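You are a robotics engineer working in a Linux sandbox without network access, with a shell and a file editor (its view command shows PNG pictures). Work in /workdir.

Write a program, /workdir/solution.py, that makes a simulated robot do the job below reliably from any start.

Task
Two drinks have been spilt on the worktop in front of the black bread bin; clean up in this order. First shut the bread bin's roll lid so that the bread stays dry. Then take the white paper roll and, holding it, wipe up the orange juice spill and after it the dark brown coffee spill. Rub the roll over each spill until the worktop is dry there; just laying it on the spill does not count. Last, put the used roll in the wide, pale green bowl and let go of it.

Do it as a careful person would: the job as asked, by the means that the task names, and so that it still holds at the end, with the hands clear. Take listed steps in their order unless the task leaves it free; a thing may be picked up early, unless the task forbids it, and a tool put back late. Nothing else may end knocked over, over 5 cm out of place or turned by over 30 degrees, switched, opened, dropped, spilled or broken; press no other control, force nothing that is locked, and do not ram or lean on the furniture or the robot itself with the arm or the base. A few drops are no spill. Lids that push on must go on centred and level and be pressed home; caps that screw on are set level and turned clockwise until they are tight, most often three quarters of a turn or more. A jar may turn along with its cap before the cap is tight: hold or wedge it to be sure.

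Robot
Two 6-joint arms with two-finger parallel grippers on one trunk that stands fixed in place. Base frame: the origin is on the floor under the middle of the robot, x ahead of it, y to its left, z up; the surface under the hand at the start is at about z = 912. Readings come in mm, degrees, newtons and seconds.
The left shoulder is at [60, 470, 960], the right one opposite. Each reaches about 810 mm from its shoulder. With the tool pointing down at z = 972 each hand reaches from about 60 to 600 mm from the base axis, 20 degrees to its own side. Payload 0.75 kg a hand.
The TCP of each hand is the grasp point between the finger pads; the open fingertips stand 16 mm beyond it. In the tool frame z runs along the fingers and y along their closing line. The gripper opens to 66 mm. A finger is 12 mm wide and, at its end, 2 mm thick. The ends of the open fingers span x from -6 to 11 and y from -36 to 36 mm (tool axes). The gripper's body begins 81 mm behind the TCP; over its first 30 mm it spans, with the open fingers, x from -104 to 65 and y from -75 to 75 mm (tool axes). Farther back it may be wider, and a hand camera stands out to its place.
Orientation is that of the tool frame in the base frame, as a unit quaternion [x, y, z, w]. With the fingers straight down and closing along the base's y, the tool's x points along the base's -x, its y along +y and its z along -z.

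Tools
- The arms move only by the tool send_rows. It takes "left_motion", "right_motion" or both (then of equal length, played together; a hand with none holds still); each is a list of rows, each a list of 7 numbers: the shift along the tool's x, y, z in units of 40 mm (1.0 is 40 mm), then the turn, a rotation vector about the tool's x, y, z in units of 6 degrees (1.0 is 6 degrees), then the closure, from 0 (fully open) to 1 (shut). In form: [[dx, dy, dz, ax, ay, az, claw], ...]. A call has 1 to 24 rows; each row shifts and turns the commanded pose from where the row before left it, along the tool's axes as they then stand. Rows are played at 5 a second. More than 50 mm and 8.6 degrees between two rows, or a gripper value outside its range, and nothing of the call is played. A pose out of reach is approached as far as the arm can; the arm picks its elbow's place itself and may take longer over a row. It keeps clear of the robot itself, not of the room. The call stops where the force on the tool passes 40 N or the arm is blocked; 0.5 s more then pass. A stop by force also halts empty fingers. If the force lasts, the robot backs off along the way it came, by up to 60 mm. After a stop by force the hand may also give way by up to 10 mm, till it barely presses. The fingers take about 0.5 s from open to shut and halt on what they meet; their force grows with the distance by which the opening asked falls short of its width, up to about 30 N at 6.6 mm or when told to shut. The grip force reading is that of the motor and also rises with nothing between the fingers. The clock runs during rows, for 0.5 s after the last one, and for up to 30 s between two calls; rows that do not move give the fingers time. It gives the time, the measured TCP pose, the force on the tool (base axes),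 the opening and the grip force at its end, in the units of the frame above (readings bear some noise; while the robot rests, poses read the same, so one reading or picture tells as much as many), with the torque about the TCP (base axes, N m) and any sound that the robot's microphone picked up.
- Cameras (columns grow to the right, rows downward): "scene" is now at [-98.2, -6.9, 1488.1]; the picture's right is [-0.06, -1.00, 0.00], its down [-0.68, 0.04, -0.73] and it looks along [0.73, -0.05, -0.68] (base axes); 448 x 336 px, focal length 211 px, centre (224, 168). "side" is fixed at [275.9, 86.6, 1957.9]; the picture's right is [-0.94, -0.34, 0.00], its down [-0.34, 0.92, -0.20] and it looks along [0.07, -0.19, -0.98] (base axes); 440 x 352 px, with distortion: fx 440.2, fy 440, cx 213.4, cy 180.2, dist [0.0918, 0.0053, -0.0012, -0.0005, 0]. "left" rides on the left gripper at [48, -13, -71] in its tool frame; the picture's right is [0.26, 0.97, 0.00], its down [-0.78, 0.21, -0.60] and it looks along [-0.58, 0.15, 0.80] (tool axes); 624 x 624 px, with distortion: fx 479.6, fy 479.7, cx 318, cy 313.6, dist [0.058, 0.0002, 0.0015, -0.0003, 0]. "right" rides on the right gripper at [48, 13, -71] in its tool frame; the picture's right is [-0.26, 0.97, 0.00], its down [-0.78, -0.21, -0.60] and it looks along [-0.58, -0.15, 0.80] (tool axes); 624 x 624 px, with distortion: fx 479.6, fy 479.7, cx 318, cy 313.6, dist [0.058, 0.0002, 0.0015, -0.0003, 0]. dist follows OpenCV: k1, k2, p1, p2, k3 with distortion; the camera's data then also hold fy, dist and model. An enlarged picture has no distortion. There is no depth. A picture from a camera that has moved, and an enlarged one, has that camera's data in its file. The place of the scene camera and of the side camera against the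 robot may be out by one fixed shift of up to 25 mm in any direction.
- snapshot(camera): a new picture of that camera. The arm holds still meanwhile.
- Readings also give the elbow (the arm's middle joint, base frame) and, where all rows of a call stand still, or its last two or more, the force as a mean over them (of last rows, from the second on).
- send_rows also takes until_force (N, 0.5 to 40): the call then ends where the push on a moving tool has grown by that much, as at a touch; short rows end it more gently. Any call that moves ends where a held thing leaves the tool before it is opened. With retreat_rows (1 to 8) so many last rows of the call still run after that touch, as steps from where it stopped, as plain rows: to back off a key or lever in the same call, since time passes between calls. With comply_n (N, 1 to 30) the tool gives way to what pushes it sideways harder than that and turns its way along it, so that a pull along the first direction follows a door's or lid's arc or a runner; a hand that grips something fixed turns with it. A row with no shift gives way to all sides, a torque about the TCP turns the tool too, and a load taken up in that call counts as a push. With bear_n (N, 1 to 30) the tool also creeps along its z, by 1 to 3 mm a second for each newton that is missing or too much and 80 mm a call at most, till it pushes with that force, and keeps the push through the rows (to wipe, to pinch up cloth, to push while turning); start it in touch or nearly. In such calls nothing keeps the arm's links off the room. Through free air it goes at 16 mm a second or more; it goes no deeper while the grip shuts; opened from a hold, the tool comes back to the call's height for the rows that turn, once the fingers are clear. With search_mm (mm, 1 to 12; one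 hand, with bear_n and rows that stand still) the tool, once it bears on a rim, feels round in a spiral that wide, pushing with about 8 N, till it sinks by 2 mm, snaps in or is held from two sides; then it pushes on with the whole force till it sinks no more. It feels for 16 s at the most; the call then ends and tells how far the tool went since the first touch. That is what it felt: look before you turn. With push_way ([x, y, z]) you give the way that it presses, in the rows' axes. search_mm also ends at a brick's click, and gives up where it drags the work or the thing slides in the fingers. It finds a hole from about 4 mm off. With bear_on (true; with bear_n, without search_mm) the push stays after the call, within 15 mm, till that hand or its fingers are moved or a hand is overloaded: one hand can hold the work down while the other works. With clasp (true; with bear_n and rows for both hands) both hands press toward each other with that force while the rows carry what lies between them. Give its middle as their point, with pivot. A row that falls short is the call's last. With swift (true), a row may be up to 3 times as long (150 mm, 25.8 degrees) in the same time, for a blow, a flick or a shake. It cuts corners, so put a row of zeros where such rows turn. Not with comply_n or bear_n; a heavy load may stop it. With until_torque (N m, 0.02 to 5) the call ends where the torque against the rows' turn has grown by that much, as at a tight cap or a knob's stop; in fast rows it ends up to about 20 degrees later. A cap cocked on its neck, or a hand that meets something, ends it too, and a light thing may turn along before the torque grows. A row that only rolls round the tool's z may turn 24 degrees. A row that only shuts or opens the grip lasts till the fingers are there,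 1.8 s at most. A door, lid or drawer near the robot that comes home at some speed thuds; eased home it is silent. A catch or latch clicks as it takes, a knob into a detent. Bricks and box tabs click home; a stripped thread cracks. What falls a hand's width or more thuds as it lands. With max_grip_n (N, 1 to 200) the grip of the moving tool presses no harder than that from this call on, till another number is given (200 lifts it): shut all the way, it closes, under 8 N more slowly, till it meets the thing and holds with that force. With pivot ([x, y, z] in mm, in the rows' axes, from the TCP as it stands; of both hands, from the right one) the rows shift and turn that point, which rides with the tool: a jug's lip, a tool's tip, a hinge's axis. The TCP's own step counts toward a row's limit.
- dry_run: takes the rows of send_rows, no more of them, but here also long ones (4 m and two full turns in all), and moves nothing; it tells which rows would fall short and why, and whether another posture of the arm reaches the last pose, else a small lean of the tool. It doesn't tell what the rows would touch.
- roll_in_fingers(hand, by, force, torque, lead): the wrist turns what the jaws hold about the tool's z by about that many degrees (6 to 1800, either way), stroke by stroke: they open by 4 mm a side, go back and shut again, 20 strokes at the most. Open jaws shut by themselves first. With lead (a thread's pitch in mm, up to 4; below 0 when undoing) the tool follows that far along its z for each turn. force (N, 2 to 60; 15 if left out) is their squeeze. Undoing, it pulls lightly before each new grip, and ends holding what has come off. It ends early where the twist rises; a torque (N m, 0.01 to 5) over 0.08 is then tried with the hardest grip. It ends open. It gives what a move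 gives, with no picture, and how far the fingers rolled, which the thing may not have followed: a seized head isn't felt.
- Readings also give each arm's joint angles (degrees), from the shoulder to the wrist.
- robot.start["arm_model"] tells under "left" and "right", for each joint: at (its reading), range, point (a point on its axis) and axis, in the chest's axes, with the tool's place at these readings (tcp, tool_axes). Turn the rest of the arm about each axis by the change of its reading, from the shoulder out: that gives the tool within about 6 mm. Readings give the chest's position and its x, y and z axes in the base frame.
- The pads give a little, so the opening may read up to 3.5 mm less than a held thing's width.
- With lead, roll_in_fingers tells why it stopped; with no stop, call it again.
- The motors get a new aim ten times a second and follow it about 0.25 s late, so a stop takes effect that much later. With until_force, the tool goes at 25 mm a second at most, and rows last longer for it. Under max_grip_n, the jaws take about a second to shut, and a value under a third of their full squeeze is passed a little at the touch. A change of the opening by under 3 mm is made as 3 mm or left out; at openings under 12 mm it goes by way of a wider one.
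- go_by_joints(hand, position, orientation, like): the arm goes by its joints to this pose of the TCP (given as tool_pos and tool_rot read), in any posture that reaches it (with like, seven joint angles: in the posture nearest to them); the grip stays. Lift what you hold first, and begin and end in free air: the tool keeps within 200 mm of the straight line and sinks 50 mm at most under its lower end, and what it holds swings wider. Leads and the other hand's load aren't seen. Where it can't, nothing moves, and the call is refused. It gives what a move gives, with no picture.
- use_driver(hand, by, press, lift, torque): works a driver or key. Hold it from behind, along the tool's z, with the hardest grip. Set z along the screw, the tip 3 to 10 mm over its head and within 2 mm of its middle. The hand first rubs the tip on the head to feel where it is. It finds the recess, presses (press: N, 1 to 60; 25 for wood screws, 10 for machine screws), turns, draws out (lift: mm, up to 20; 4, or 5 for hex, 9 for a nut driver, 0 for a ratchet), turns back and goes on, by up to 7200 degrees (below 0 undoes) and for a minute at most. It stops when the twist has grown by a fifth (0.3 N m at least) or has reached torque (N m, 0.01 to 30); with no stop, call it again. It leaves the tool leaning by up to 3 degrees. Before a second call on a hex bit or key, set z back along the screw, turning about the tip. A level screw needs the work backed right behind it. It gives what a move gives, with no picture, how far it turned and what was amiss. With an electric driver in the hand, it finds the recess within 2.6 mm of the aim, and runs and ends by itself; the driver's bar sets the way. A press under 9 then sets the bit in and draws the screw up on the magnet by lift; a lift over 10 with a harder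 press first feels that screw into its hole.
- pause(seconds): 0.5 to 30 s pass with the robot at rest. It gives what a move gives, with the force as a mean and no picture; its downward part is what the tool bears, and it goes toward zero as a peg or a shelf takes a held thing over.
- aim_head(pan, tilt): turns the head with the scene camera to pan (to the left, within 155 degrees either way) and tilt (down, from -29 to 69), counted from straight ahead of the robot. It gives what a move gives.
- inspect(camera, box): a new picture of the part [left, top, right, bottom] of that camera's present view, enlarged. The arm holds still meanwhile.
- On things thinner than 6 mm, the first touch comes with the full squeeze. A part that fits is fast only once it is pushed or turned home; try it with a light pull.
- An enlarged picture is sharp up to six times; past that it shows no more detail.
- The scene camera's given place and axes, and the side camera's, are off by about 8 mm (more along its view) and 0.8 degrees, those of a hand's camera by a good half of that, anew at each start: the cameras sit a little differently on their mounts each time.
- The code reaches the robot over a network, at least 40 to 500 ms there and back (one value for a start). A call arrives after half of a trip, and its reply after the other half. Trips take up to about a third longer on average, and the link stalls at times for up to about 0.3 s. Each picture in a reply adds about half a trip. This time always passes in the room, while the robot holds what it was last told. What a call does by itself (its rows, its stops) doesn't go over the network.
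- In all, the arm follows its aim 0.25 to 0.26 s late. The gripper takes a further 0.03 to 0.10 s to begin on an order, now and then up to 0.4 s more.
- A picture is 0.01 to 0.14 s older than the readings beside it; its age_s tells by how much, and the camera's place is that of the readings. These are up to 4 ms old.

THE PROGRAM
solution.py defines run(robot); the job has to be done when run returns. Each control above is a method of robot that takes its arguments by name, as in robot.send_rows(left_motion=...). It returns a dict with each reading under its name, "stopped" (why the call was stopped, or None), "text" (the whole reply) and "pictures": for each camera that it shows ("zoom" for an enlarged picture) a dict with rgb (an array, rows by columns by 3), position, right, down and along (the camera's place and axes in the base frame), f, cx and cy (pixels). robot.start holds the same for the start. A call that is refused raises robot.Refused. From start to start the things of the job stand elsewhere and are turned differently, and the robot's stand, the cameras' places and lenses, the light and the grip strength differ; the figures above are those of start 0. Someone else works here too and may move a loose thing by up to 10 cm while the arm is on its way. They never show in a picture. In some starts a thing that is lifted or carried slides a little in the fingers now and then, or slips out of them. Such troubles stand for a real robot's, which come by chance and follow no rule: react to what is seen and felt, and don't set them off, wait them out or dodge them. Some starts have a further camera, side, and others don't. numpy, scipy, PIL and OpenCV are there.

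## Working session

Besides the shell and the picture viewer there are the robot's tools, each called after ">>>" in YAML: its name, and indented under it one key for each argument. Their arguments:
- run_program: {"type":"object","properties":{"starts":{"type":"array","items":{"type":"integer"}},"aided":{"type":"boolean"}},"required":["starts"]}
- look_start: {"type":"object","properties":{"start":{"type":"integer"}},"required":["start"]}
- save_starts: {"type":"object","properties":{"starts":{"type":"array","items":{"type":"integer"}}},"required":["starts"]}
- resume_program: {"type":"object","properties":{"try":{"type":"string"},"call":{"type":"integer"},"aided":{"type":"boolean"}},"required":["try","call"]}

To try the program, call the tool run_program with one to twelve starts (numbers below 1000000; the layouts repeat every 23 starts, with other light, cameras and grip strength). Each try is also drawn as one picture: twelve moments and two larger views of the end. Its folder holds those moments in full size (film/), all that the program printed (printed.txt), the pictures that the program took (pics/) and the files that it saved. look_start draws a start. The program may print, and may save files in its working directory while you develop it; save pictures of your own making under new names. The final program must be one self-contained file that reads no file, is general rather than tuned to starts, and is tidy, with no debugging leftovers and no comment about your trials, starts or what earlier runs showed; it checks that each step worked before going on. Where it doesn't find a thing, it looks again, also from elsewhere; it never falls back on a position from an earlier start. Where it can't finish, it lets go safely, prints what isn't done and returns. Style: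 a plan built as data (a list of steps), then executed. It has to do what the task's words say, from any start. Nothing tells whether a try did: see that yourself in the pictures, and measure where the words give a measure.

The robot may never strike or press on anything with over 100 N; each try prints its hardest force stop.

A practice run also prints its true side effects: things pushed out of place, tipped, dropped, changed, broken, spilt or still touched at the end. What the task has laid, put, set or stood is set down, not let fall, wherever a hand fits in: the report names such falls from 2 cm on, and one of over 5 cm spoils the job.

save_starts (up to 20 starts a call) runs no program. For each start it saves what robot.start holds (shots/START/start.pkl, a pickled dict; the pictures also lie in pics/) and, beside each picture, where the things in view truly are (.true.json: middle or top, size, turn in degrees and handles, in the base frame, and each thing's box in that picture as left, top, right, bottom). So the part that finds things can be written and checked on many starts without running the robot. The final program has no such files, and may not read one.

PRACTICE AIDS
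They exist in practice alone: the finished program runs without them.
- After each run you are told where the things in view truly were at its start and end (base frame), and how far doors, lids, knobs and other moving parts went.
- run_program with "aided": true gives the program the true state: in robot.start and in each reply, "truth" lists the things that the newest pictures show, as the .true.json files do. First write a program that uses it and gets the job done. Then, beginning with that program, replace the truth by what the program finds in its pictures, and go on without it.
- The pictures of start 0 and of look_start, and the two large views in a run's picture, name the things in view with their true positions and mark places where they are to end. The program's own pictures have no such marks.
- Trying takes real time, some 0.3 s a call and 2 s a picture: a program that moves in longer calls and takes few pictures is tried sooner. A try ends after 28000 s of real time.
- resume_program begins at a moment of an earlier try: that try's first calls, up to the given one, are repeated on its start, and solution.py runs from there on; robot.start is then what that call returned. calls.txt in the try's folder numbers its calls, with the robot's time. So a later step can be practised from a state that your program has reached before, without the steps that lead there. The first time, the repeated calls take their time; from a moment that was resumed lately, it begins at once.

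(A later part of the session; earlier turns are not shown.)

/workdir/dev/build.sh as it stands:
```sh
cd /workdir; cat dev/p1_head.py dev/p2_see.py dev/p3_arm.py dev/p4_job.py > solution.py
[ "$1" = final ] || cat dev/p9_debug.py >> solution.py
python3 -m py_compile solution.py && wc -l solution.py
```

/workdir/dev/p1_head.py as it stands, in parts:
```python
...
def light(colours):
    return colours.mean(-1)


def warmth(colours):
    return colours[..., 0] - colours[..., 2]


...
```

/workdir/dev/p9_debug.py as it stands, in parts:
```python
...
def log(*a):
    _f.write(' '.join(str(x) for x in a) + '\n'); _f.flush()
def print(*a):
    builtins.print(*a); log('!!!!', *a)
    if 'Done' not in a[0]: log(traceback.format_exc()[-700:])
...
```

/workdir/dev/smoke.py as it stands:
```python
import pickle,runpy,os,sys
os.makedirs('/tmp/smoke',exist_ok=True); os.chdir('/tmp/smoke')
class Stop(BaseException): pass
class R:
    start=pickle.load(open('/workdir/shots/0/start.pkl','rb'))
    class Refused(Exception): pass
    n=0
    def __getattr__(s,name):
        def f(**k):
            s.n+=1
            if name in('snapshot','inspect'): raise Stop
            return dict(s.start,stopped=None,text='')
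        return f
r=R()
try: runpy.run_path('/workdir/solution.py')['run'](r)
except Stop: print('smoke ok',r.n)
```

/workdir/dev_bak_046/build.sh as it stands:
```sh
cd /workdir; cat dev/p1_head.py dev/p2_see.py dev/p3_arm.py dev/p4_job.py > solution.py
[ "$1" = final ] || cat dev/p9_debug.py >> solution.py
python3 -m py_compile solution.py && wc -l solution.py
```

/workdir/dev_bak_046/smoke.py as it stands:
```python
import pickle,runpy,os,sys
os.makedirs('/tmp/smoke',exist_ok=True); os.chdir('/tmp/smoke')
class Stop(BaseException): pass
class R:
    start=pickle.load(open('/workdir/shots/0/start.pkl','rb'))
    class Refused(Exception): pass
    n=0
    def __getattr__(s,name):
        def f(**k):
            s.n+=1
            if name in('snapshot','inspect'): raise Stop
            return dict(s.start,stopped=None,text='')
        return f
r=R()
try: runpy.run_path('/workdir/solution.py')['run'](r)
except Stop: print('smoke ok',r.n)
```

```bash
cd /workdir/dev; cat > t59.py <<'EOF'
from t52 import *
ran={int(d.split('start')[1]) for d in glob.glob('/workdir/runs/*start*')}
rows={}
for n in sorted(int(x) for x in os.listdir('/workdir/shots')):
    o={}
    for cam in('scene','right','left'):
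        a=np.array(Image.open(f'/workdir/shots/{n}/pics/000_{cam}.png').convert('RGB')).astype(np.float32)
        sm=cv2.GaussianBlur(a,(0,0),2); L=np.log(sm+8); m=(sm.max(-1)<235)&(sm.min(-1)>25)
        o[cam+' warm']=np.median(warmth(L)[m]); o[cam+' green']=np.median((L[...,1]-(L[...,0]+L[...,2])/2)[m]); o[cam+' light']=np.percentile(light(L),70)
        g=a.mean(-1); hp=g-cv2.GaussianBlur(g,(0,0),1.0)
        o[cam+' noise']=np.median(abs(hp)); o[cam+' sharp']=np.percentile(abs(hp),99.5)/np.percentile(abs(g-cv2.GaussianBlur(g,(0,0),4)),99.5)
    rows[n]=o
for k in rows[0]:
    s=sorted(rows,key=lambda n:rows[n][k]); f=lambda n:f"{n}{'*' if n in ran else ''}:{rows[n][k]:.2f}"
    print(k.ljust(12),' '.join(map(f,s[:4])),'| med %.2f |'%rows[s[len(s)//2]][k],' '.join(map(f,s[-4:])))
EOF
python3 t59.py; cd ..; bash dev/build.sh; python3 dev/smoke.py
```

```text
scene warm   708:-0.47 713:-0.30 8*:-0.22 27*:-0.15 | med -0.02 | 757:0.06 219:0.06 718:0.07 383:0.12
scene green  200:-0.04 544:-0.04 742:-0.03 17:-0.03 | med -0.00 | 748:0.02 715:0.03 713:0.04 708:0.05
scene light  590*:4.85 214:4.87 217:4.88 26*:4.89 | med 5.04 | 713:5.18 314:5.19 14:5.23 733*:5.23
scene noise  11:0.96 202:0.97 756:0.98 20:0.99 | med 1.47 | 714:2.19 337:2.23 210:2.27 498:2.34
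scene sharp  29*:0.47 31*:0.47 544:0.47 746:0.47 | med 0.62 | 732:0.76 702:0.76 705:0.77 22:0.77
right warm   208:-0.15 452:-0.11 15*:-0.10 719:-0.09 | med 0.01 | 337:0.11 725:0.11 206:0.12 746:0.15
right green  742:-0.02 206:-0.01 729:-0.01 753:-0.01 | med 0.01 | 314:0.03 30*:0.03 704:0.04 208:0.05
right light  710*:4.82 756:4.84 16*:4.86 213:4.86 | med 5.05 | 759:5.24 567:5.25 718:5.28 730*:5.36
right noise  452:0.36 725:0.38 15*:0.38 203:0.39 | med 0.65 | 748:1.28 758:1.32 723:1.33 17:1.36
right sharp  21:0.23 429:0.24 715:0.24 2*:0.24 | med 0.33 | 567:0.48 10*:0.49 742:0.50 406:0.50
left warm    245:-0.06 204*:-0.06 28*:-0.03 222:-0.02 | med 0.07 | 727:0.15 211:0.22 724:0.23 746:0.26
left green   176:-0.02 724:-0.02 17:-0.01 521:-0.01 | med 0.01 | 740:0.03 314:0.03 24*:0.04 20:0.06
left light   704:4.81 701:4.85 209:4.87 2*:4.89 | med 5.06 | 721:5.27 751:5.31 733*:5.31 204*:5.39
left noise   7*:0.50 758:0.51 735:0.53 216:0.53 | med 0.81 | 30*:1.51 18*:1.53 737:1.54 720:1.56
left sharp   475:0.26 735:0.26 758:0.26 28*:0.27 | med 0.37 | 23:0.50 725:0.51 733*:0.51 743:0.54
1301 solution.py
smoke ok 4
```

>>> run_program:
  starts: [168,708,713,383,746,208,498,758]

```text
start 168: the program ran to its end; ended at 523 s after 210 calls; force stops 0; side effects: none; picture: runs/047_start168/film.png
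truly, at the start (base frame, mm): bread bin roll middle [772.0, -225.0, 1076.0], turned to 48.0 degrees (shut 0.0, open 68.0); toilet roll middle [428.0, 3.0, 964.0], turned 87.0 degrees; pasta bowl4 top [340.0, -220.0, 919.0], turned 0.0 degrees; checked tea towel middle [368.0, 340.0, 982.0], its own corners [[377.0, 214.0, 931.0], [393.0, 426.0, 920.0], [349.0, 465.0, 969.0], [361.0, 234.0, 941.0]], 25% lying open; pasta bowl middle [340.0, -220.0, 935.0], turned 0.0 degrees; food tub middle [485.0, 413.0, 978.0], turned 0.0 degrees; food tub middle [485.0, 415.0, 961.0], turned 0.0 degrees; glass middle [538.0, 253.0, 978.0], turned 0.0 degrees; dish rack middle [577.0, 345.0, 976.0], turned 0.0 degrees; dish brush middle [677.0, 595.0, 1030.0], turned 1.0 degrees; mixing bowl middle [650.0, 417.0, 983.0], turned 0.0 degrees; washing machine program dial middle [241.0, -116.0, 776.0], turned to -0.0 degrees (shut 0.0, open 315.0); washing machine power button middle [249.0, -339.0, 776.0], slid to -0.0 (shut 0.0, open 2.0); bottle brush middle [720.0, 553.0, 1032.0], turned 0.0 degrees
truly, at the end (base frame, mm): bread bin roll middle [672.0, -224.0, 1037.0], turned to -0.0 degrees (shut 0.0, open 68.0); toilet roll middle [322.0, -210.0, 971.0], turned 76.0 degrees; pasta bowl4 top [330.0, -207.0, 919.0], turned 1.0 degrees; checked tea towel middle [368.0, 340.0, 982.0], its own corners [[377.0, 214.0, 931.0], [393.0, 426.0, 920.0], [349.0, 465.0, 969.0], [361.0, 234.0, 941.0]], 25% lying open; food tub middle [485.0, 413.0, 978.0], turned 0.0 degrees; food tub middle [485.0, 415.0, 961.0], turned 0.0 degrees; pasta bowl middle [330.0, -207.0, 935.0], turned 1.0 degrees; glass middle [538.0, 253.0, 978.0], turned 0.0 degrees; dish rack middle [577.0, 345.0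, 976.0], turned 0.0 degrees; dish brush middle [677.0, 595.0, 1030.0], turned 1.0 degrees; mixing bowl middle [650.0, 417.0, 983.0], turned 0.0 degrees; oven function knob middle [268.0, -600.0, 788.0], turned to 0.0 degrees (shut 0.0, open 270.0); large frying pan middle [592.0, -580.0, 954.0], turned 154.0 degrees; bottle brush middle [720.0, 553.0, 1032.0], turned 0.0 degrees
truly, parts that move: bread bin roll turns from 0 (shut) to 68 (open) degrees: 48 at the start, -0 to 48 on the way, -0 at the end; washing machine program dial turns from 0 (shut) to 315 (open) degrees: -0 at the start, -0 to -0 on the way, -0 at the end; washing machine power button slides from 0 (shut) to 2 (open) mm: -0 at the start, -0 to -0 on the way, -0 at the end; oven function knob turns from 0 (shut) to 270 (open) degrees: 0 at the start, 0 to 0 on the way, 0 at the end; washing machine start button slides from 0 (shut) to 2 (open) mm: -0 at the start, -0 to -0 on the way, -0 at the end; oven temperature knob turns from 0 (shut) to 260 (open) degrees: 0 at the start, 0 to 0 on the way, 0 at the end; left wall socket switch turns from -7 (shut) to 7 (open) degrees: 7 at the start, 7 to 7 on the way, 7 at the end; right wall socket switch turns from -7 (shut) to 7 (open) degrees: 7 at the start, 7 to 7 on the way, 7 at the end
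wipe up the coffee: the roll had turned in the fingers
Done.

start 708: the program ran to its end; ended at 545 s after 196 calls; force stops 0; side effects: none; picture: runs/047_start708/film.png
truly, at the start (base frame, mm): bread bin roll middle [772.0, -175.0, 1076.0], turned to 48.0 degrees (shut 0.0, open 68.0); toilet roll middle [394.0, 36.0, 962.0], turned 13.0 degrees; pasta bowl4 top [356.0, -175.0, 919.0], turned 9.0 degrees; checked tea towel middle [368.0, 390.0, 982.0], its own corners [[377.0, 264.0, 931.0], [393.0, 476.0, 920.0], [349.0, 515.0, 969.0], [361.0, 284.0, 941.0]], 25% lying open; pasta bowl middle [356.0, -175.0, 935.0], turned 9.0 degrees; food tub middle [485.0, 463.0, 978.0], turned 0.0 degrees; food tub middle [485.0, 465.0, 961.0], turned 0.0 degrees; glass middle [538.0, 303.0, 978.0], turned 0.0 degrees; dish rack middle [577.0, 395.0, 976.0], turned 0.0 degrees; mixing bowl middle [650.0, 467.0, 983.0], turned 0.0 degrees; dish brush middle [677.0, 645.0, 1030.0], turned 1.0 degrees; washing machine power button middle [249.0, -289.0, 776.0], slid to -0.0 (shut 0.0, open 2.0); washing machine program dial middle [241.0, -66.0, 776.0], turned to -0.0 degrees (shut 0.0, open 315.0); bowl middle [650.0, 322.0, 964.0], turned 0.0 degrees; washing machine start button middle [249.0, -344.0, 776.0], slid to -0.0 (shut 0.0, open 2.0)
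truly, at the end (base frame, mm): bread bin roll middle [678.0, -171.0, 1037.0], turned to -0.0 degrees (shut 0.0, open 68.0); toilet roll middle [327.0, -152.0, 969.0], turned 6.0 degrees; pasta bowl4 top [332.0, -153.0, 919.0], turned 7.0 degrees; checked tea towel middle [368.0, 390.0, 982.0], its own corners [[377.0, 264.0, 931.0], [393.0, 476.0, 920.0], [349.0, 515.0, 969.0], [361.0, 284.0, 941.0]], 25% lying open; food tub middle [485.0, 463.0, 978.0], turned 0.0 degrees; food tub middle [485.0, 465.0, 961.0], turned 0.0 degrees; glass middle [538.0, 303.0, 978.0], turned 0.0 degrees; dish rack middle [577.0, 395.0, 976.0], turned 0.0 degrees; oven function knob middle [268.0, -550.0, 788.0], turned to 0.0 degrees (shut 0.0, open 270.0); mixing bowl middle [650.0, 467.0, 983.0], turned 0.0 degrees; pasta bowl middle [332.0, -153.0, 935.0], turned 7.0 degrees; large frying pan middle [592.0, -530.0, 954.0], turned 154.0 degrees; bowl middle [650.0, 322.0, 964.0], turned 0.0 degrees
truly, parts that move: bread bin roll turns from 0 (shut) to 68 (open) degrees: 48 at the start, -0 to 48 on the way, -0 at the end; washing machine power button slides from 0 (shut) to 2 (open) mm: -0 at the start, -0 to -0 on the way, -0 at the end; washing machine program dial turns from 0 (shut) to 315 (open) degrees: -0 at the start, -0 to -0 on the way, -0 at the end; washing machine start button slides from 0 (shut) to 2 (open) mm: -0 at the start, -0 to -0 on the way, -0 at the end; oven function knob turns from 0 (shut) to 270 (open) degrees: 0 at the start, 0 to 0 on the way, 0 at the end; oven temperature knob turns from 0 (shut) to 260 (open) degrees: 0 at the start, 0 to 0 on the way, 0 at the end; left wall socket switch turns from -7 (shut) to 7 (open) degrees: 7 at the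 start, 7 to 7 on the way, 7 at the end; right wall socket switch turns from -7 (shut) to 7 (open) degrees: 7 at the start, 7 to 7 on the way, 7 at the end
Done.

start 713: the program ran to its end; ended at 420 s after 160 calls; force stops 0; side effects: none; picture: runs/047_start713/film.png
truly, at the start (base frame, mm): bread bin roll middle [772.0, -175.0, 1076.0], turned to 48.0 degrees (shut 0.0, open 68.0); toilet roll middle [354.0, 58.0, 962.0], turned -164.0 degrees; pasta bowl4 top [340.0, -170.0, 919.0], turned 0.0 degrees; checked tea towel middle [368.0, 390.0, 982.0], its own corners [[377.0, 264.0, 931.0], [393.0, 476.0, 920.0], [349.0, 515.0, 969.0], [361.0, 284.0, 941.0]], 25% lying open; pasta bowl middle [340.0, -170.0, 935.0], turned 0.0 degrees; food tub middle [485.0, 463.0, 978.0], turned 0.0 degrees; food tub middle [485.0, 465.0, 961.0], turned 0.0 degrees; glass middle [538.0, 303.0, 978.0], turned 0.0 degrees; dish rack middle [577.0, 395.0, 976.0], turned 0.0 degrees; mixing bowl middle [650.0, 467.0, 983.0], turned 0.0 degrees; dish brush middle [677.0, 645.0, 1030.0], turned 1.0 degrees; washing machine power button middle [249.0, -289.0, 776.0], slid to -0.0 (shut 0.0, open 2.0); bowl middle [650.0, 322.0, 964.0], turned 0.0 degrees; washing machine program dial middle [241.0, -66.0, 776.0], turned to -0.0 degrees (shut 0.0, open 315.0); washing machine start button middle [249.0, -344.0, 776.0], slid to -0.0 (shut 0.0, open 2.0)
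truly, at the end (base frame, mm): bread bin roll middle [676.0, -171.0, 1037.0], turned to -0.0 degrees (shut 0.0, open 68.0); toilet roll middle [325.0, -147.0, 969.0], turned 174.0 degrees; pasta bowl4 top [326.0, -152.0, 919.0], turned 1.0 degrees; checked tea towel middle [368.0, 390.0, 982.0], its own corners [[377.0, 264.0, 931.0], [393.0, 476.0, 920.0], [349.0, 515.0, 969.0], [361.0, 284.0, 941.0]], 25% lying open; food tub middle [485.0, 463.0, 978.0], turned 0.0 degrees; food tub middle [485.0, 465.0, 961.0], turned 0.0 degrees; glass middle [538.0, 303.0, 978.0], turned 0.0 degrees; dish rack middle [577.0, 395.0, 976.0], turned 0.0 degrees; mixing bowl middle [650.0, 467.0, 983.0], turned 0.0 degrees; oven function knob middle [268.0, -550.0, 788.0], turned to 0.0 degrees (shut 0.0, open 270.0); pasta bowl middle [326.0, -152.0, 935.0], turned 1.0 degrees; large frying pan middle [592.0, -530.0, 954.0], turned 154.0 degrees; dish brush middle [677.0, 645.0, 1030.0], turned 1.0 degrees; bowl middle [650.0, 322.0, 964.0], turned 0.0 degrees
truly, parts that move: bread bin roll turns from 0 (shut) to 68 (open) degrees: 48 at the start, -0 to 48 on the way, -0 at the end; washing machine power button slides from 0 (shut) to 2 (open) mm: -0 at the start, -0 to -0 on the way, -0 at the end; washing machine program dial turns from 0 (shut) to 315 (open) degrees: -0 at the start, -0 to -0 on the way, -0 at the end; washing machine start button slides from 0 (shut) to 2 (open) mm: -0 at the start, -0 to -0 on the way, -0 at the end; oven function knob turns from 0 (shut) to 270 (open) degrees: 0 at the start, 0 to 0 on the way, 0 at the end; oven temperature knob turns from 0 (shut) to 260 (open) degrees: 0 at the start, 0 to 0 on the way, 0 at the end; right wall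 socket switch turns from -7 (shut) to 7 (open) degrees: 7 at the start, 7 to 7 on the way, 7 at the end; left wall socket switch turns from -7 (shut) to 7 (open) degrees: 7 at the start, 7 to 7 on the way, 7 at the end
Done.

start 383: the program ran to its end; ended at 400 s after 177 calls; force stops 0; side effects: none; picture: runs/047_start383/film.png
truly, at the start (base frame, mm): bread bin roll middle [772.0, -175.0, 1076.0], turned to 48.0 degrees (shut 0.0, open 68.0); toilet roll middle [477.0, 29.0, 962.0], turned 103.0 degrees; pasta bowl4 top [340.0, -170.0, 919.0], turned 0.0 degrees; checked tea towel middle [368.0, 390.0, 982.0], its own corners [[377.0, 264.0, 931.0], [393.0, 476.0, 920.0], [349.0, 515.0, 969.0], [361.0, 284.0, 941.0]], 25% lying open; pasta bowl middle [340.0, -170.0, 935.0], turned 0.0 degrees; food tub middle [485.0, 463.0, 978.0], turned 0.0 degrees; food tub middle [485.0, 465.0, 961.0], turned 0.0 degrees; glass middle [538.0, 303.0, 978.0], turned 0.0 degrees; dish rack middle [577.0, 395.0, 976.0], turned 0.0 degrees; mixing bowl middle [650.0, 467.0, 983.0], turned 0.0 degrees; dish brush middle [677.0, 645.0, 1030.0], turned 1.0 degrees; washing machine program dial middle [241.0, -66.0, 776.0], turned to -0.0 degrees (shut 0.0, open 315.0); bowl middle [650.0, 322.0, 964.0], turned 0.0 degrees
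truly, at the end (base frame, mm): bread bin roll middle [671.0, -174.0, 1037.0], turned to -0.0 degrees (shut 0.0, open 68.0); toilet roll middle [325.0, -155.0, 969.0], turned 113.0 degrees; pasta bowl4 top [330.0, -156.0, 919.0], turned 2.0 degrees; checked tea towel middle [368.0, 390.0, 982.0], its own corners [[377.0, 264.0, 931.0], [393.0, 476.0, 920.0], [349.0, 515.0, 969.0], [361.0, 284.0, 941.0]], 25% lying open; food tub middle [485.0, 463.0, 978.0], turned 0.0 degrees; food tub middle [485.0, 465.0, 961.0], turned 0.0 degrees; glass middle [538.0, 303.0, 978.0], turned 0.0 degrees; dish rack middle [577.0, 395.0, 976.0], turned 0.0 degrees; mixing bowl middle [650.0, 467.0, 983.0], turned 0.0 degrees; oven function knob middle [268.0, -550.0, 788.0], turned to 0.0 degrees (shut 0.0, open 270.0); pasta bowl middle [330.0, -156.0, 935.0], turned 2.0 degrees; large frying pan middle [592.0, -530.0, 954.0], turned 154.0 degrees; dish brush middle [677.0, 645.0, 1030.0], turned 1.0 degrees; bowl middle [650.0, 322.0, 964.0], turned 0.0 degrees
truly, parts that move: bread bin roll turns from 0 (shut) to 68 (open) degrees: 48 at the start, -0 to 48 on the way, -0 at the end; washing machine program dial turns from 0 (shut) to 315 (open) degrees: -0 at the start, -0 to -0 on the way, -0 at the end; oven function knob turns from 0 (shut) to 270 (open) degrees: 0 at the start, 0 to 0 on the way, 0 at the end; washing machine start button slides from 0 (shut) to 2 (open) mm: -0 at the start, -0 to -0 on the way, -0 at the end; oven temperature knob turns from 0 (shut) to 260 (open) degrees: 0 at the start, 0 to 0 on the way, 0 at the end; washing machine power button slides from 0 (shut) to 2 (open) mm: -0 at the start, -0 to -0 on the way, -0 at the end; left wall socket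 switch turns from -7 (shut) to 7 (open) degrees: 7 at the start, 7 to 7 on the way, 7 at the end; right wall socket switch turns from -7 (shut) to 7 (open) degrees: 7 at the start, 7 to 7 on the way, 7 at the end
wipe up the coffee: the roll had turned in the fingers
Done.

start 746: the program ran to its end; ended at 454 s after 168 calls; force stops 0; side effects: none; picture: runs/047_start746/film.png
truly, at the start (base frame, mm): bread bin roll middle [822.0, -175.0, 1076.0], turned to 48.0 degrees (shut 0.0, open 68.0); toilet roll middle [403.0, 39.0, 962.0], turned 38.0 degrees; pasta bowl4 top [390.0, -170.0, 919.0], turned 0.0 degrees; checked tea towel middle [418.0, 390.0, 982.0], its own corners [[427.0, 264.0, 931.0], [443.0, 476.0, 920.0], [399.0, 515.0, 969.0], [411.0, 284.0, 941.0]], 25% lying open; pasta bowl middle [390.0, -170.0, 935.0], turned 0.0 degrees; food tub middle [535.0, 463.0, 978.0], turned 0.0 degrees; food tub middle [535.0, 465.0, 961.0], turned 0.0 degrees; glass middle [588.0, 303.0, 978.0], turned 0.0 degrees; dish rack middle [627.0, 395.0, 976.0], turned 0.0 degrees; washing machine power button middle [299.0, -289.0, 776.0], slid to -0.0 (shut 0.0, open 2.0); washing machine program dial middle [291.0, -66.0, 776.0], turned to -0.0 degrees (shut 0.0, open 315.0); washing machine start button middle [299.0, -344.0, 776.0], slid to -0.0 (shut 0.0, open 2.0); mixing bowl middle [700.0, 467.0, 983.0], turned 0.0 degrees
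truly, at the end (base frame, mm): bread bin roll middle [724.0, -173.0, 1037.0], turned to -0.0 degrees (shut 0.0, open 68.0); toilet roll middle [374.0, -158.0, 969.0], turned 11.0 degrees; pasta bowl4 top [379.0, -159.0, 919.0], turned -3.0 degrees; checked tea towel middle [418.0, 390.0, 982.0], its own corners [[427.0, 264.0, 931.0], [443.0, 476.0, 920.0], [399.0, 515.0, 969.0], [411.0, 284.0, 941.0]], 25% lying open; food tub middle [535.0, 463.0, 978.0], turned 0.0 degrees; food tub middle [535.0, 465.0, 961.0], turned 0.0 degrees; glass middle [588.0, 303.0, 978.0], turned 0.0 degrees; oven function knob middle [318.0, -550.0, 788.0], turned to 0.0 degrees (shut 0.0, open 270.0); pasta bowl middle [379.0, -159.0, 935.0], turned -3.0 degrees; dish rack middle [627.0, 395.0, 976.0], turned 0.0 degrees; mixing bowl middle [700.0, 467.0, 983.0], turned 0.0 degrees
truly, parts that move: bread bin roll turns from 0 (shut) to 68 (open) degrees: 48 at the start, -0 to 48 on the way, -0 at the end; washing machine power button slides from 0 (shut) to 2 (open) mm: -0 at the start, -0 to -0 on the way, -0 at the end; washing machine program dial turns from 0 (shut) to 315 (open) degrees: -0 at the start, -0 to -0 on the way, -0 at the end; washing machine start button slides from 0 (shut) to 2 (open) mm: -0 at the start, -0 to -0 on the way, -0 at the end; oven function knob turns from 0 (shut) to 270 (open) degrees: 0 at the start, 0 to 0 on the way, 0 at the end; oven temperature knob turns from 0 (shut) to 260 (open) degrees: 0 at the start, 0 to 0 on the way, 0 at the end; left wall socket switch turns from -7 (shut) to 7 (open) degrees: 7 at the start, 7 to 7 on the way, 7 at the end; right wall socket switch turns from -7 (shut) to 7 (open) degrees: 7 at the start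, 7 to 7 on the way, 7 at the end
Done.

start 208: the program ran to its end; ended at 439 s after 170 calls; force stops 0; side effects: none; picture: runs/047_start208/film.png
truly, at the start (base frame, mm): bread bin roll middle [822.0, -175.0, 1076.0], turned to 48.0 degrees (shut 0.0, open 68.0); toilet roll middle [410.0, 20.0, 962.0], turned -6.0 degrees; pasta bowl4 top [390.0, -170.0, 919.0], turned 0.0 degrees; checked tea towel middle [418.0, 390.0, 982.0], its own corners [[427.0, 264.0, 931.0], [443.0, 476.0, 920.0], [399.0, 515.0, 969.0], [411.0, 284.0, 941.0]], 25% lying open; pasta bowl middle [390.0, -170.0, 935.0], turned 0.0 degrees; food tub middle [535.0, 463.0, 978.0], turned 0.0 degrees; food tub middle [535.0, 465.0, 961.0], turned 0.0 degrees; glass middle [588.0, 303.0, 978.0], turned 0.0 degrees; dish rack middle [627.0, 395.0, 976.0], turned 0.0 degrees; washing machine power button middle [299.0, -289.0, 776.0], slid to -0.0 (shut 0.0, open 2.0); washing machine program dial middle [291.0, -66.0, 776.0], turned to -0.0 degrees (shut 0.0, open 315.0); washing machine start button middle [299.0, -344.0, 776.0], slid to -0.0 (shut 0.0, open 2.0); mixing bowl middle [700.0, 467.0, 983.0], turned 0.0 degrees
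truly, at the end (base frame, mm): bread bin roll middle [729.0, -170.0, 1037.0], turned to -0.0 degrees (shut 0.0, open 68.0); toilet roll middle [373.0, -147.0, 969.0], turned -27.0 degrees; pasta bowl4 top [376.0, -152.0, 919.0], turned -1.0 degrees; checked tea towel middle [418.0, 390.0, 982.0], its own corners [[427.0, 264.0, 931.0], [443.0, 476.0, 920.0], [399.0, 515.0, 969.0], [411.0, 284.0, 941.0]], 25% lying open; food tub middle [535.0, 463.0, 978.0], turned 0.0 degrees; food tub middle [535.0, 465.0, 961.0], turned 0.0 degrees; glass middle [588.0, 303.0, 978.0], turned 0.0 degrees; oven function knob middle [318.0, -550.0, 788.0], turned to 0.0 degrees (shut 0.0, open 270.0); pasta bowl middle [376.0, -152.0, 935.0], turned -1.0 degrees; dish rack middle [627.0, 395.0, 976.0], turned 0.0 degrees; mixing bowl middle [700.0, 467.0, 983.0], turned 0.0 degrees
truly, parts that move: bread bin roll turns from 0 (shut) to 68 (open) degrees: 48 at the start, -0 to 48 on the way, -0 at the end; washing machine power button slides from 0 (shut) to 2 (open) mm: -0 at the start, -0 to -0 on the way, -0 at the end; washing machine program dial turns from 0 (shut) to 315 (open) degrees: -0 at the start, -0 to -0 on the way, -0 at the end; washing machine start button slides from 0 (shut) to 2 (open) mm: -0 at the start, -0 to -0 on the way, -0 at the end; oven function knob turns from 0 (shut) to 270 (open) degrees: 0 at the start, 0 to 0 on the way, 0 at the end; oven temperature knob turns from 0 (shut) to 260 (open) degrees: 0 at the start, 0 to 0 on the way, 0 at the end; left wall socket switch turns from -7 (shut) to 7 (open) degrees: 7 at the start, 7 to 7 on the way, 7 at the end; right wall socket switch turns from -7 (shut) to 7 (open) degrees: 7 at the start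, 7 to 7 on the way, 7 at the end
Done.

start 498: the program ran to its end; ended at 526 s after 177 calls; force stops 0; side effects: none; picture: runs/047_start498/film.png
truly, at the start (base frame, mm): bread bin roll middle [772.0, -175.0, 1076.0], turned to 48.0 degrees (shut 0.0, open 68.0); toilet roll middle [477.0, 29.0, 962.0], turned 103.0 degrees; pasta bowl4 top [340.0, -170.0, 919.0], turned 0.0 degrees; checked tea towel middle [368.0, 390.0, 982.0], its own corners [[377.0, 264.0, 931.0], [393.0, 476.0, 920.0], [349.0, 515.0, 969.0], [361.0, 284.0, 941.0]], 25% lying open; pasta bowl middle [340.0, -170.0, 935.0], turned 0.0 degrees; food tub middle [485.0, 463.0, 978.0], turned 0.0 degrees; food tub middle [485.0, 465.0, 961.0], turned 0.0 degrees; glass middle [538.0, 303.0, 978.0], turned 0.0 degrees; dish rack middle [577.0, 395.0, 976.0], turned 0.0 degrees; mixing bowl middle [650.0, 467.0, 983.0], turned 0.0 degrees; washing machine power button middle [249.0, -289.0, 776.0], slid to -0.0 (shut 0.0, open 2.0); dish brush middle [677.0, 645.0, 1030.0], turned 1.0 degrees; washing machine start button middle [249.0, -344.0, 776.0], slid to -0.0 (shut 0.0, open 2.0); bowl middle [650.0, 322.0, 964.0], turned 0.0 degrees; washing machine program dial middle [241.0, -66.0, 776.0], turned to -0.0 degrees (shut 0.0, open 315.0)
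truly, at the end (base frame, mm): bread bin roll middle [674.0, -173.0, 1037.0], turned to -0.0 degrees (shut 0.0, open 68.0); toilet roll middle [324.0, -154.0, 969.0], turned 90.0 degrees; pasta bowl4 top [326.0, -153.0, 919.0], turned -1.0 degrees; checked tea towel middle [368.0, 390.0, 982.0], its own corners [[377.0, 264.0, 931.0], [393.0, 476.0, 920.0], [349.0, 515.0, 969.0], [361.0, 284.0, 941.0]], 25% lying open; food tub middle [485.0, 463.0, 978.0], turned 0.0 degrees; food tub middle [485.0, 465.0, 961.0], turned 0.0 degrees; glass middle [538.0, 303.0, 978.0], turned 0.0 degrees; dish rack middle [577.0, 395.0, 976.0], turned 0.0 degrees; mixing bowl middle [650.0, 467.0, 983.0], turned 0.0 degrees; oven function knob middle [268.0, -550.0, 788.0], turned to 0.0 degrees (shut 0.0, open 270.0); pasta bowl middle [326.0, -153.0, 935.0], turned -1.0 degrees; large frying pan middle [592.0, -530.0, 954.0], turned 154.0 degrees; dish brush middle [677.0, 645.0, 1030.0], turned 1.0 degrees; bowl middle [650.0, 322.0, 964.0], turned 0.0 degrees
truly, parts that move: bread bin roll turns from 0 (shut) to 68 (open) degrees: 48 at the start, -0 to 48 on the way, -0 at the end; washing machine power button slides from 0 (shut) to 2 (open) mm: -0 at the start, -0 to -0 on the way, -0 at the end; washing machine start button slides from 0 (shut) to 2 (open) mm: -0 at the start, -0 to -0 on the way, -0 at the end; washing machine program dial turns from 0 (shut) to 315 (open) degrees: -0 at the start, -0 to -0 on the way, -0 at the end; oven function knob turns from 0 (shut) to 270 (open) degrees: 0 at the start, 0 to 0 on the way, 0 at the end; oven temperature knob turns from 0 (shut) to 260 (open) degrees: 0 at the start, 0 to 0 on the way, 0 at the end; left wall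 socket switch turns from -7 (shut) to 7 (open) degrees: 7 at the start, 7 to 7 on the way, 7 at the end; washing machine soap drawer slides from 0 (shut) to 200 (open) mm: 0 at the start, 0 to 0 on the way, 0 at the end
Done.

start 758: the program ran to its end; ended at 597 s after 196 calls; force stops 0; side effects: none; picture: runs/047_start758/film.png
truly, at the start (base frame, mm): bread bin roll middle [772.0, -175.0, 1076.0], turned to 48.0 degrees (shut 0.0, open 68.0); toilet roll middle [384.0, 41.0, 962.0], turned -29.0 degrees; pasta bowl4 top [348.0, -163.0, 919.0], turned 93.0 degrees; checked tea towel middle [368.0, 390.0, 982.0], its own corners [[377.0, 264.0, 931.0], [393.0, 476.0, 920.0], [349.0, 515.0, 969.0], [361.0, 284.0, 941.0]], 25% lying open; pasta bowl middle [348.0, -163.0, 935.0], turned 93.0 degrees; food tub middle [485.0, 463.0, 978.0], turned 0.0 degrees; food tub middle [485.0, 465.0, 961.0], turned 0.0 degrees; glass middle [538.0, 303.0, 978.0], turned 0.0 degrees; dish rack middle [577.0, 395.0, 976.0], turned 0.0 degrees; mixing bowl middle [650.0, 467.0, 983.0], turned 0.0 degrees; dish brush middle [677.0, 645.0, 1030.0], turned 1.0 degrees; washing machine power button middle [249.0, -289.0, 776.0], slid to -0.0 (shut 0.0, open 2.0); washing machine start button middle [249.0, -344.0, 776.0], slid to -0.0 (shut 0.0, open 2.0); bowl middle [650.0, 322.0, 964.0], turned 0.0 degrees; washing machine program dial middle [241.0, -66.0, 776.0], turned to -0.0 degrees (shut 0.0, open 315.0)
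truly, at the end (base frame, mm): bread bin roll middle [679.0, -172.0, 1037.0], turned to -0.0 degrees (shut 0.0, open 68.0); toilet roll middle [334.0, -146.0, 969.0], turned -51.0 degrees; pasta bowl4 top [337.0, -149.0, 919.0], turned 91.0 degrees; checked tea towel middle [368.0, 390.0, 982.0], its own corners [[377.0, 264.0, 931.0], [393.0, 476.0, 920.0], [349.0, 515.0, 969.0], [361.0, 284.0, 941.0]], 25% lying open; food tub middle [485.0, 463.0, 978.0], turned 0.0 degrees; food tub middle [485.0, 465.0, 961.0], turned 0.0 degrees; glass middle [538.0, 303.0, 978.0], turned 0.0 degrees; dish rack middle [577.0, 395.0, 976.0], turned 0.0 degrees; mixing bowl middle [650.0, 467.0, 983.0], turned 0.0 degrees; oven function knob middle [268.0, -550.0, 788.0], turned to 0.0 degrees (shut 0.0, open 270.0); pasta bowl middle [337.0, -149.0, 935.0], turned 91.0 degrees; dish brush middle [677.0, 645.0, 1030.0], turned 1.0 degrees; large frying pan middle [592.0, -530.0, 954.0], turned 154.0 degrees; bowl middle [650.0, 322.0, 964.0], turned 0.0 degrees
truly, parts that move: bread bin roll turns from 0 (shut) to 68 (open) degrees: 48 at the start, -0 to 48 on the way, -0 at the end; washing machine power button slides from 0 (shut) to 2 (open) mm: -0 at the start, -0 to -0 on the way, -0 at the end; washing machine start button slides from 0 (shut) to 2 (open) mm: -0 at the start, -0 to -0 on the way, -0 at the end; washing machine program dial turns from 0 (shut) to 315 (open) degrees: -0 at the start, -0 to -0 on the way, -0 at the end; oven function knob turns from 0 (shut) to 270 (open) degrees: 0 at the start, 0 to 0 on the way, 0 at the end; oven temperature knob turns from 0 (shut) to 260 (open) degrees: 0 at the start, 0 to 0 on the way, 0 at the end; left wall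 socket switch turns from -7 (shut) to 7 (open) degrees: 7 at the start, 7 to 7 on the way, 7 at the end; washing machine soap drawer slides from 0 (shut) to 200 (open) mm: 0 at the start, 0 to 0 on the way, 0 at the end
take the paper roll: the roll's core is not where it was
Done.
```

```bash
cd /workdir; cat dev/ends.py; python3 dev/ends.py 047; cp dev/m1.png dev/m2.png; python3 dev/ends.py 046; cd dev; python3 t40.py 047 | cut -c1-260
```

```text
# usage: ends.py runprefix  -> last zoom (and under-rim look) of each run
import sys,glob,os; sys.path.insert(0,'/workdir/dev')
from mont import mont; from PIL import Image
ims=[];lab=[]
for d in sorted(glob.glob('/workdir/runs/'+sys.argv[1]+'*')):
    z=sorted(glob.glob(d+'/pics/*zoom.png'),key=lambda f:int(os.path.basename(f).split('_')[0]))[-1]
    r=sorted(glob.glob(d+'/pics/*right.png'),key=lambda f:int(os.path.basename(f).split('_')[0]))[-1]
    ims+= [Image.open(z).convert('RGB').resize((400,300)),Image.open(r).convert('RGB').crop((0,0,624,468)).resize((400,300))]; lab+=[d.split('/')[-1],'']
mont(ims,'/workdir/dev/m1.png',4,labels=lab)
168 30:10.2/-2/1168 173:18.2/2/288 187:18.0/2/296 190:17.8/1/300 200:19.4/1/0 232:19.2/2/0 233:19.8/1/0 243:10.2/0/0 244:10.2/1/0
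208 30:9.8/-3/1136 108:9.8/-2/1116 134:9.8/-2/192 145:9.8/-2/144 156:9.8/-0/164 167:9.8/6/0 200:9.4/7/0 201:9.8/6/0 202:9.8/6/0
383 30:10.2/-2/1104 136:12.0/-0/344 151:11.6/-0/336 161:12.0/0/340 163:12.0/-0/344 174:10.2/-1/88 205:9.8/-0/92 206:10.2/-1/100 207:10.2/-0/92
498 32:9.8/-2/1128 138:9.8/-2/196 149:9.8/-2/128 159:9.8/-1/104 170:11.2/2/40 201:11.2/3/32 202:11.6/2/60 212:9.8/2/64 214:9.8/2/60
708 30:9.8/-2/1148 158:9.8/-2/116 169:9.8/-1/112 179:9.8/1/0 190:9.4/5/0 200:9.4/6/0 231:9.0/7/0 232:9.8/6/0 233:9.8/6/0
713 31:9.8/-2/1192 111:9.8/-1/1140 113:9.8/-1/1136 137:9.8/-1/120 148:9.8/0/140 159:9.8/5/8 190:9.4/5/0 191:9.8/4/52 192:9.8/4/36
746 32:9.8/-2/956 116:9.8/-2/840 118:9.4/-2/800 144:9.8/-2/104 155:9.8/-1/60 166:9.8/1/20 200:9.8/2/0 201:9.8/1/64 202:9.8/1/56
758 31:10.2/-3/1108 158:9.8/-2/72 169:9.8/-2/124 181:9.4/2/48 191:9.8/4/0 202:9.8/6/0 232:9.4/7/0 233:9.8/6/0 234:9.8/6/0
```

View /workdir/dev/m2.png

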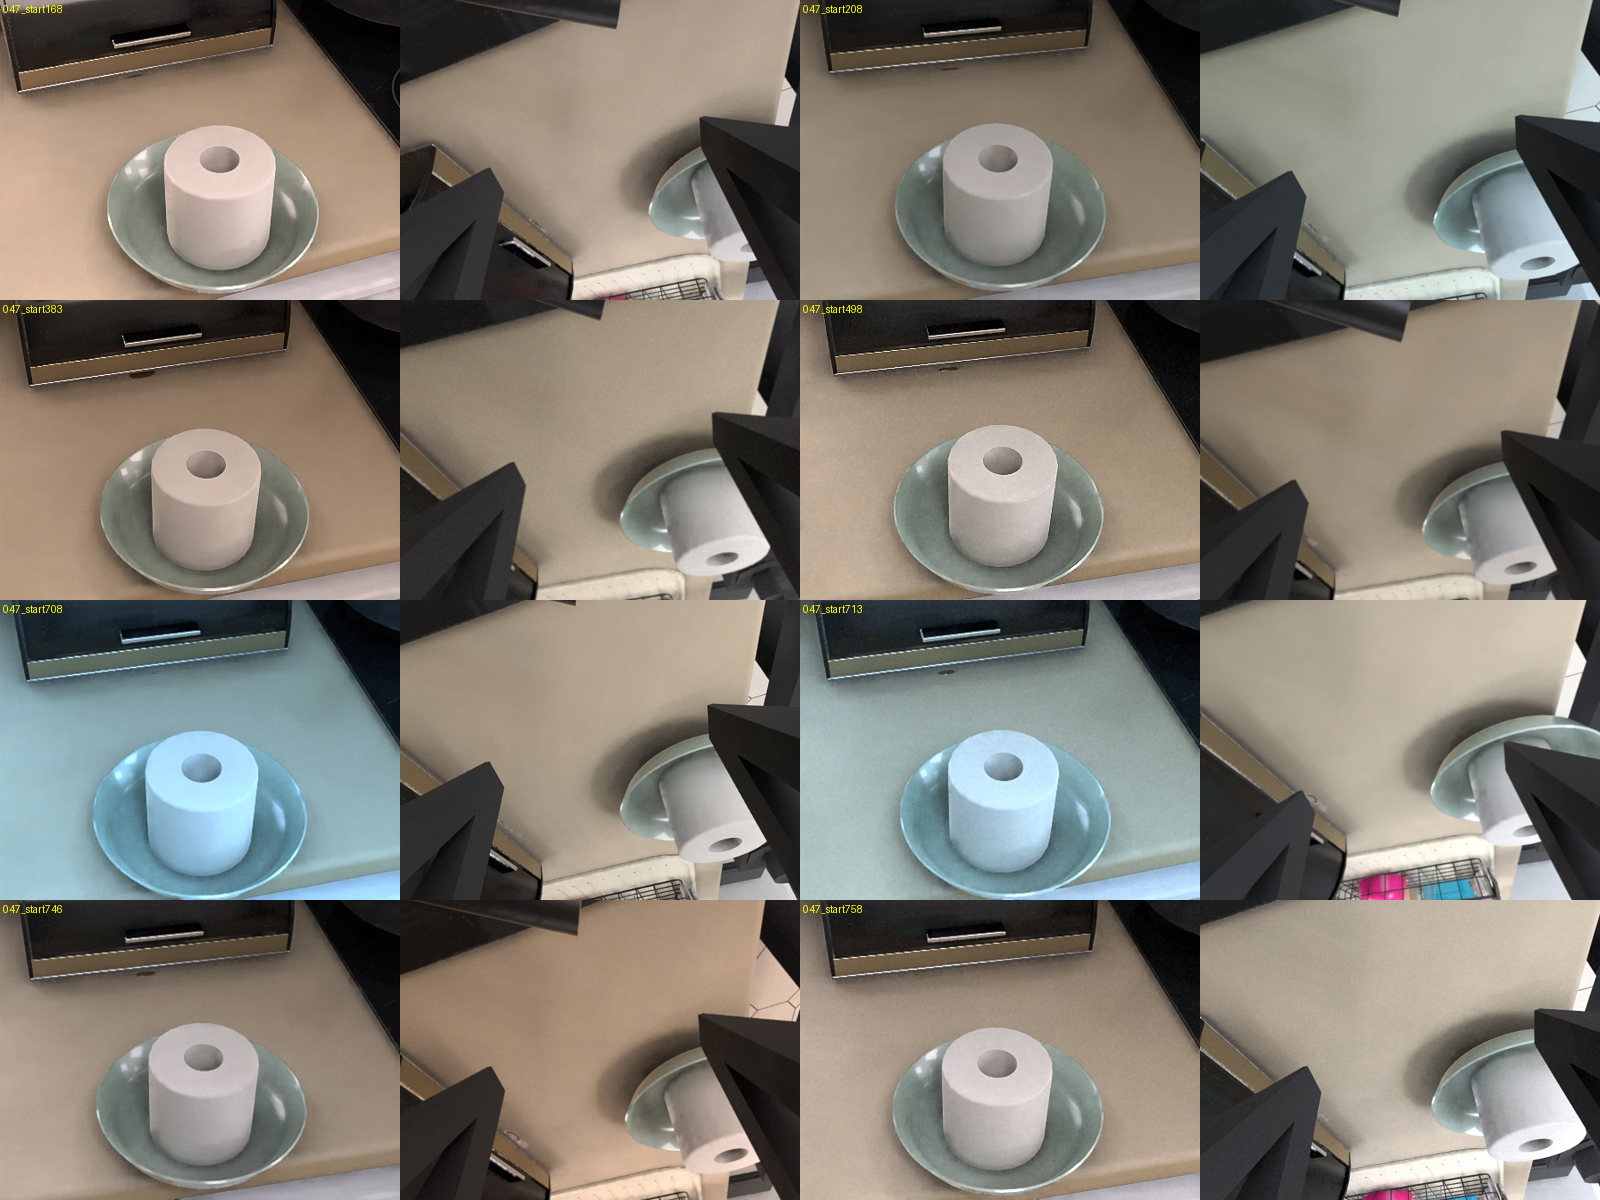

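```bash
cd /workdir; bash dev/build.sh final; python3 dev/smoke.py; cp solution.py solution_048.py; grep -n -i -E "debug|log\.txt|open\(|truth|start [0-9]|trial" solution.py; python3 -m pyflakes solution.py 2>&1 | head; awk 'length>120' solution.py | wc -l; diff solution_046.py solution.py | grep -c '^[<>]'
```

```text
1237 solution.py
smoke ok 4
python3.13: No module named pyflakes
0
56
```

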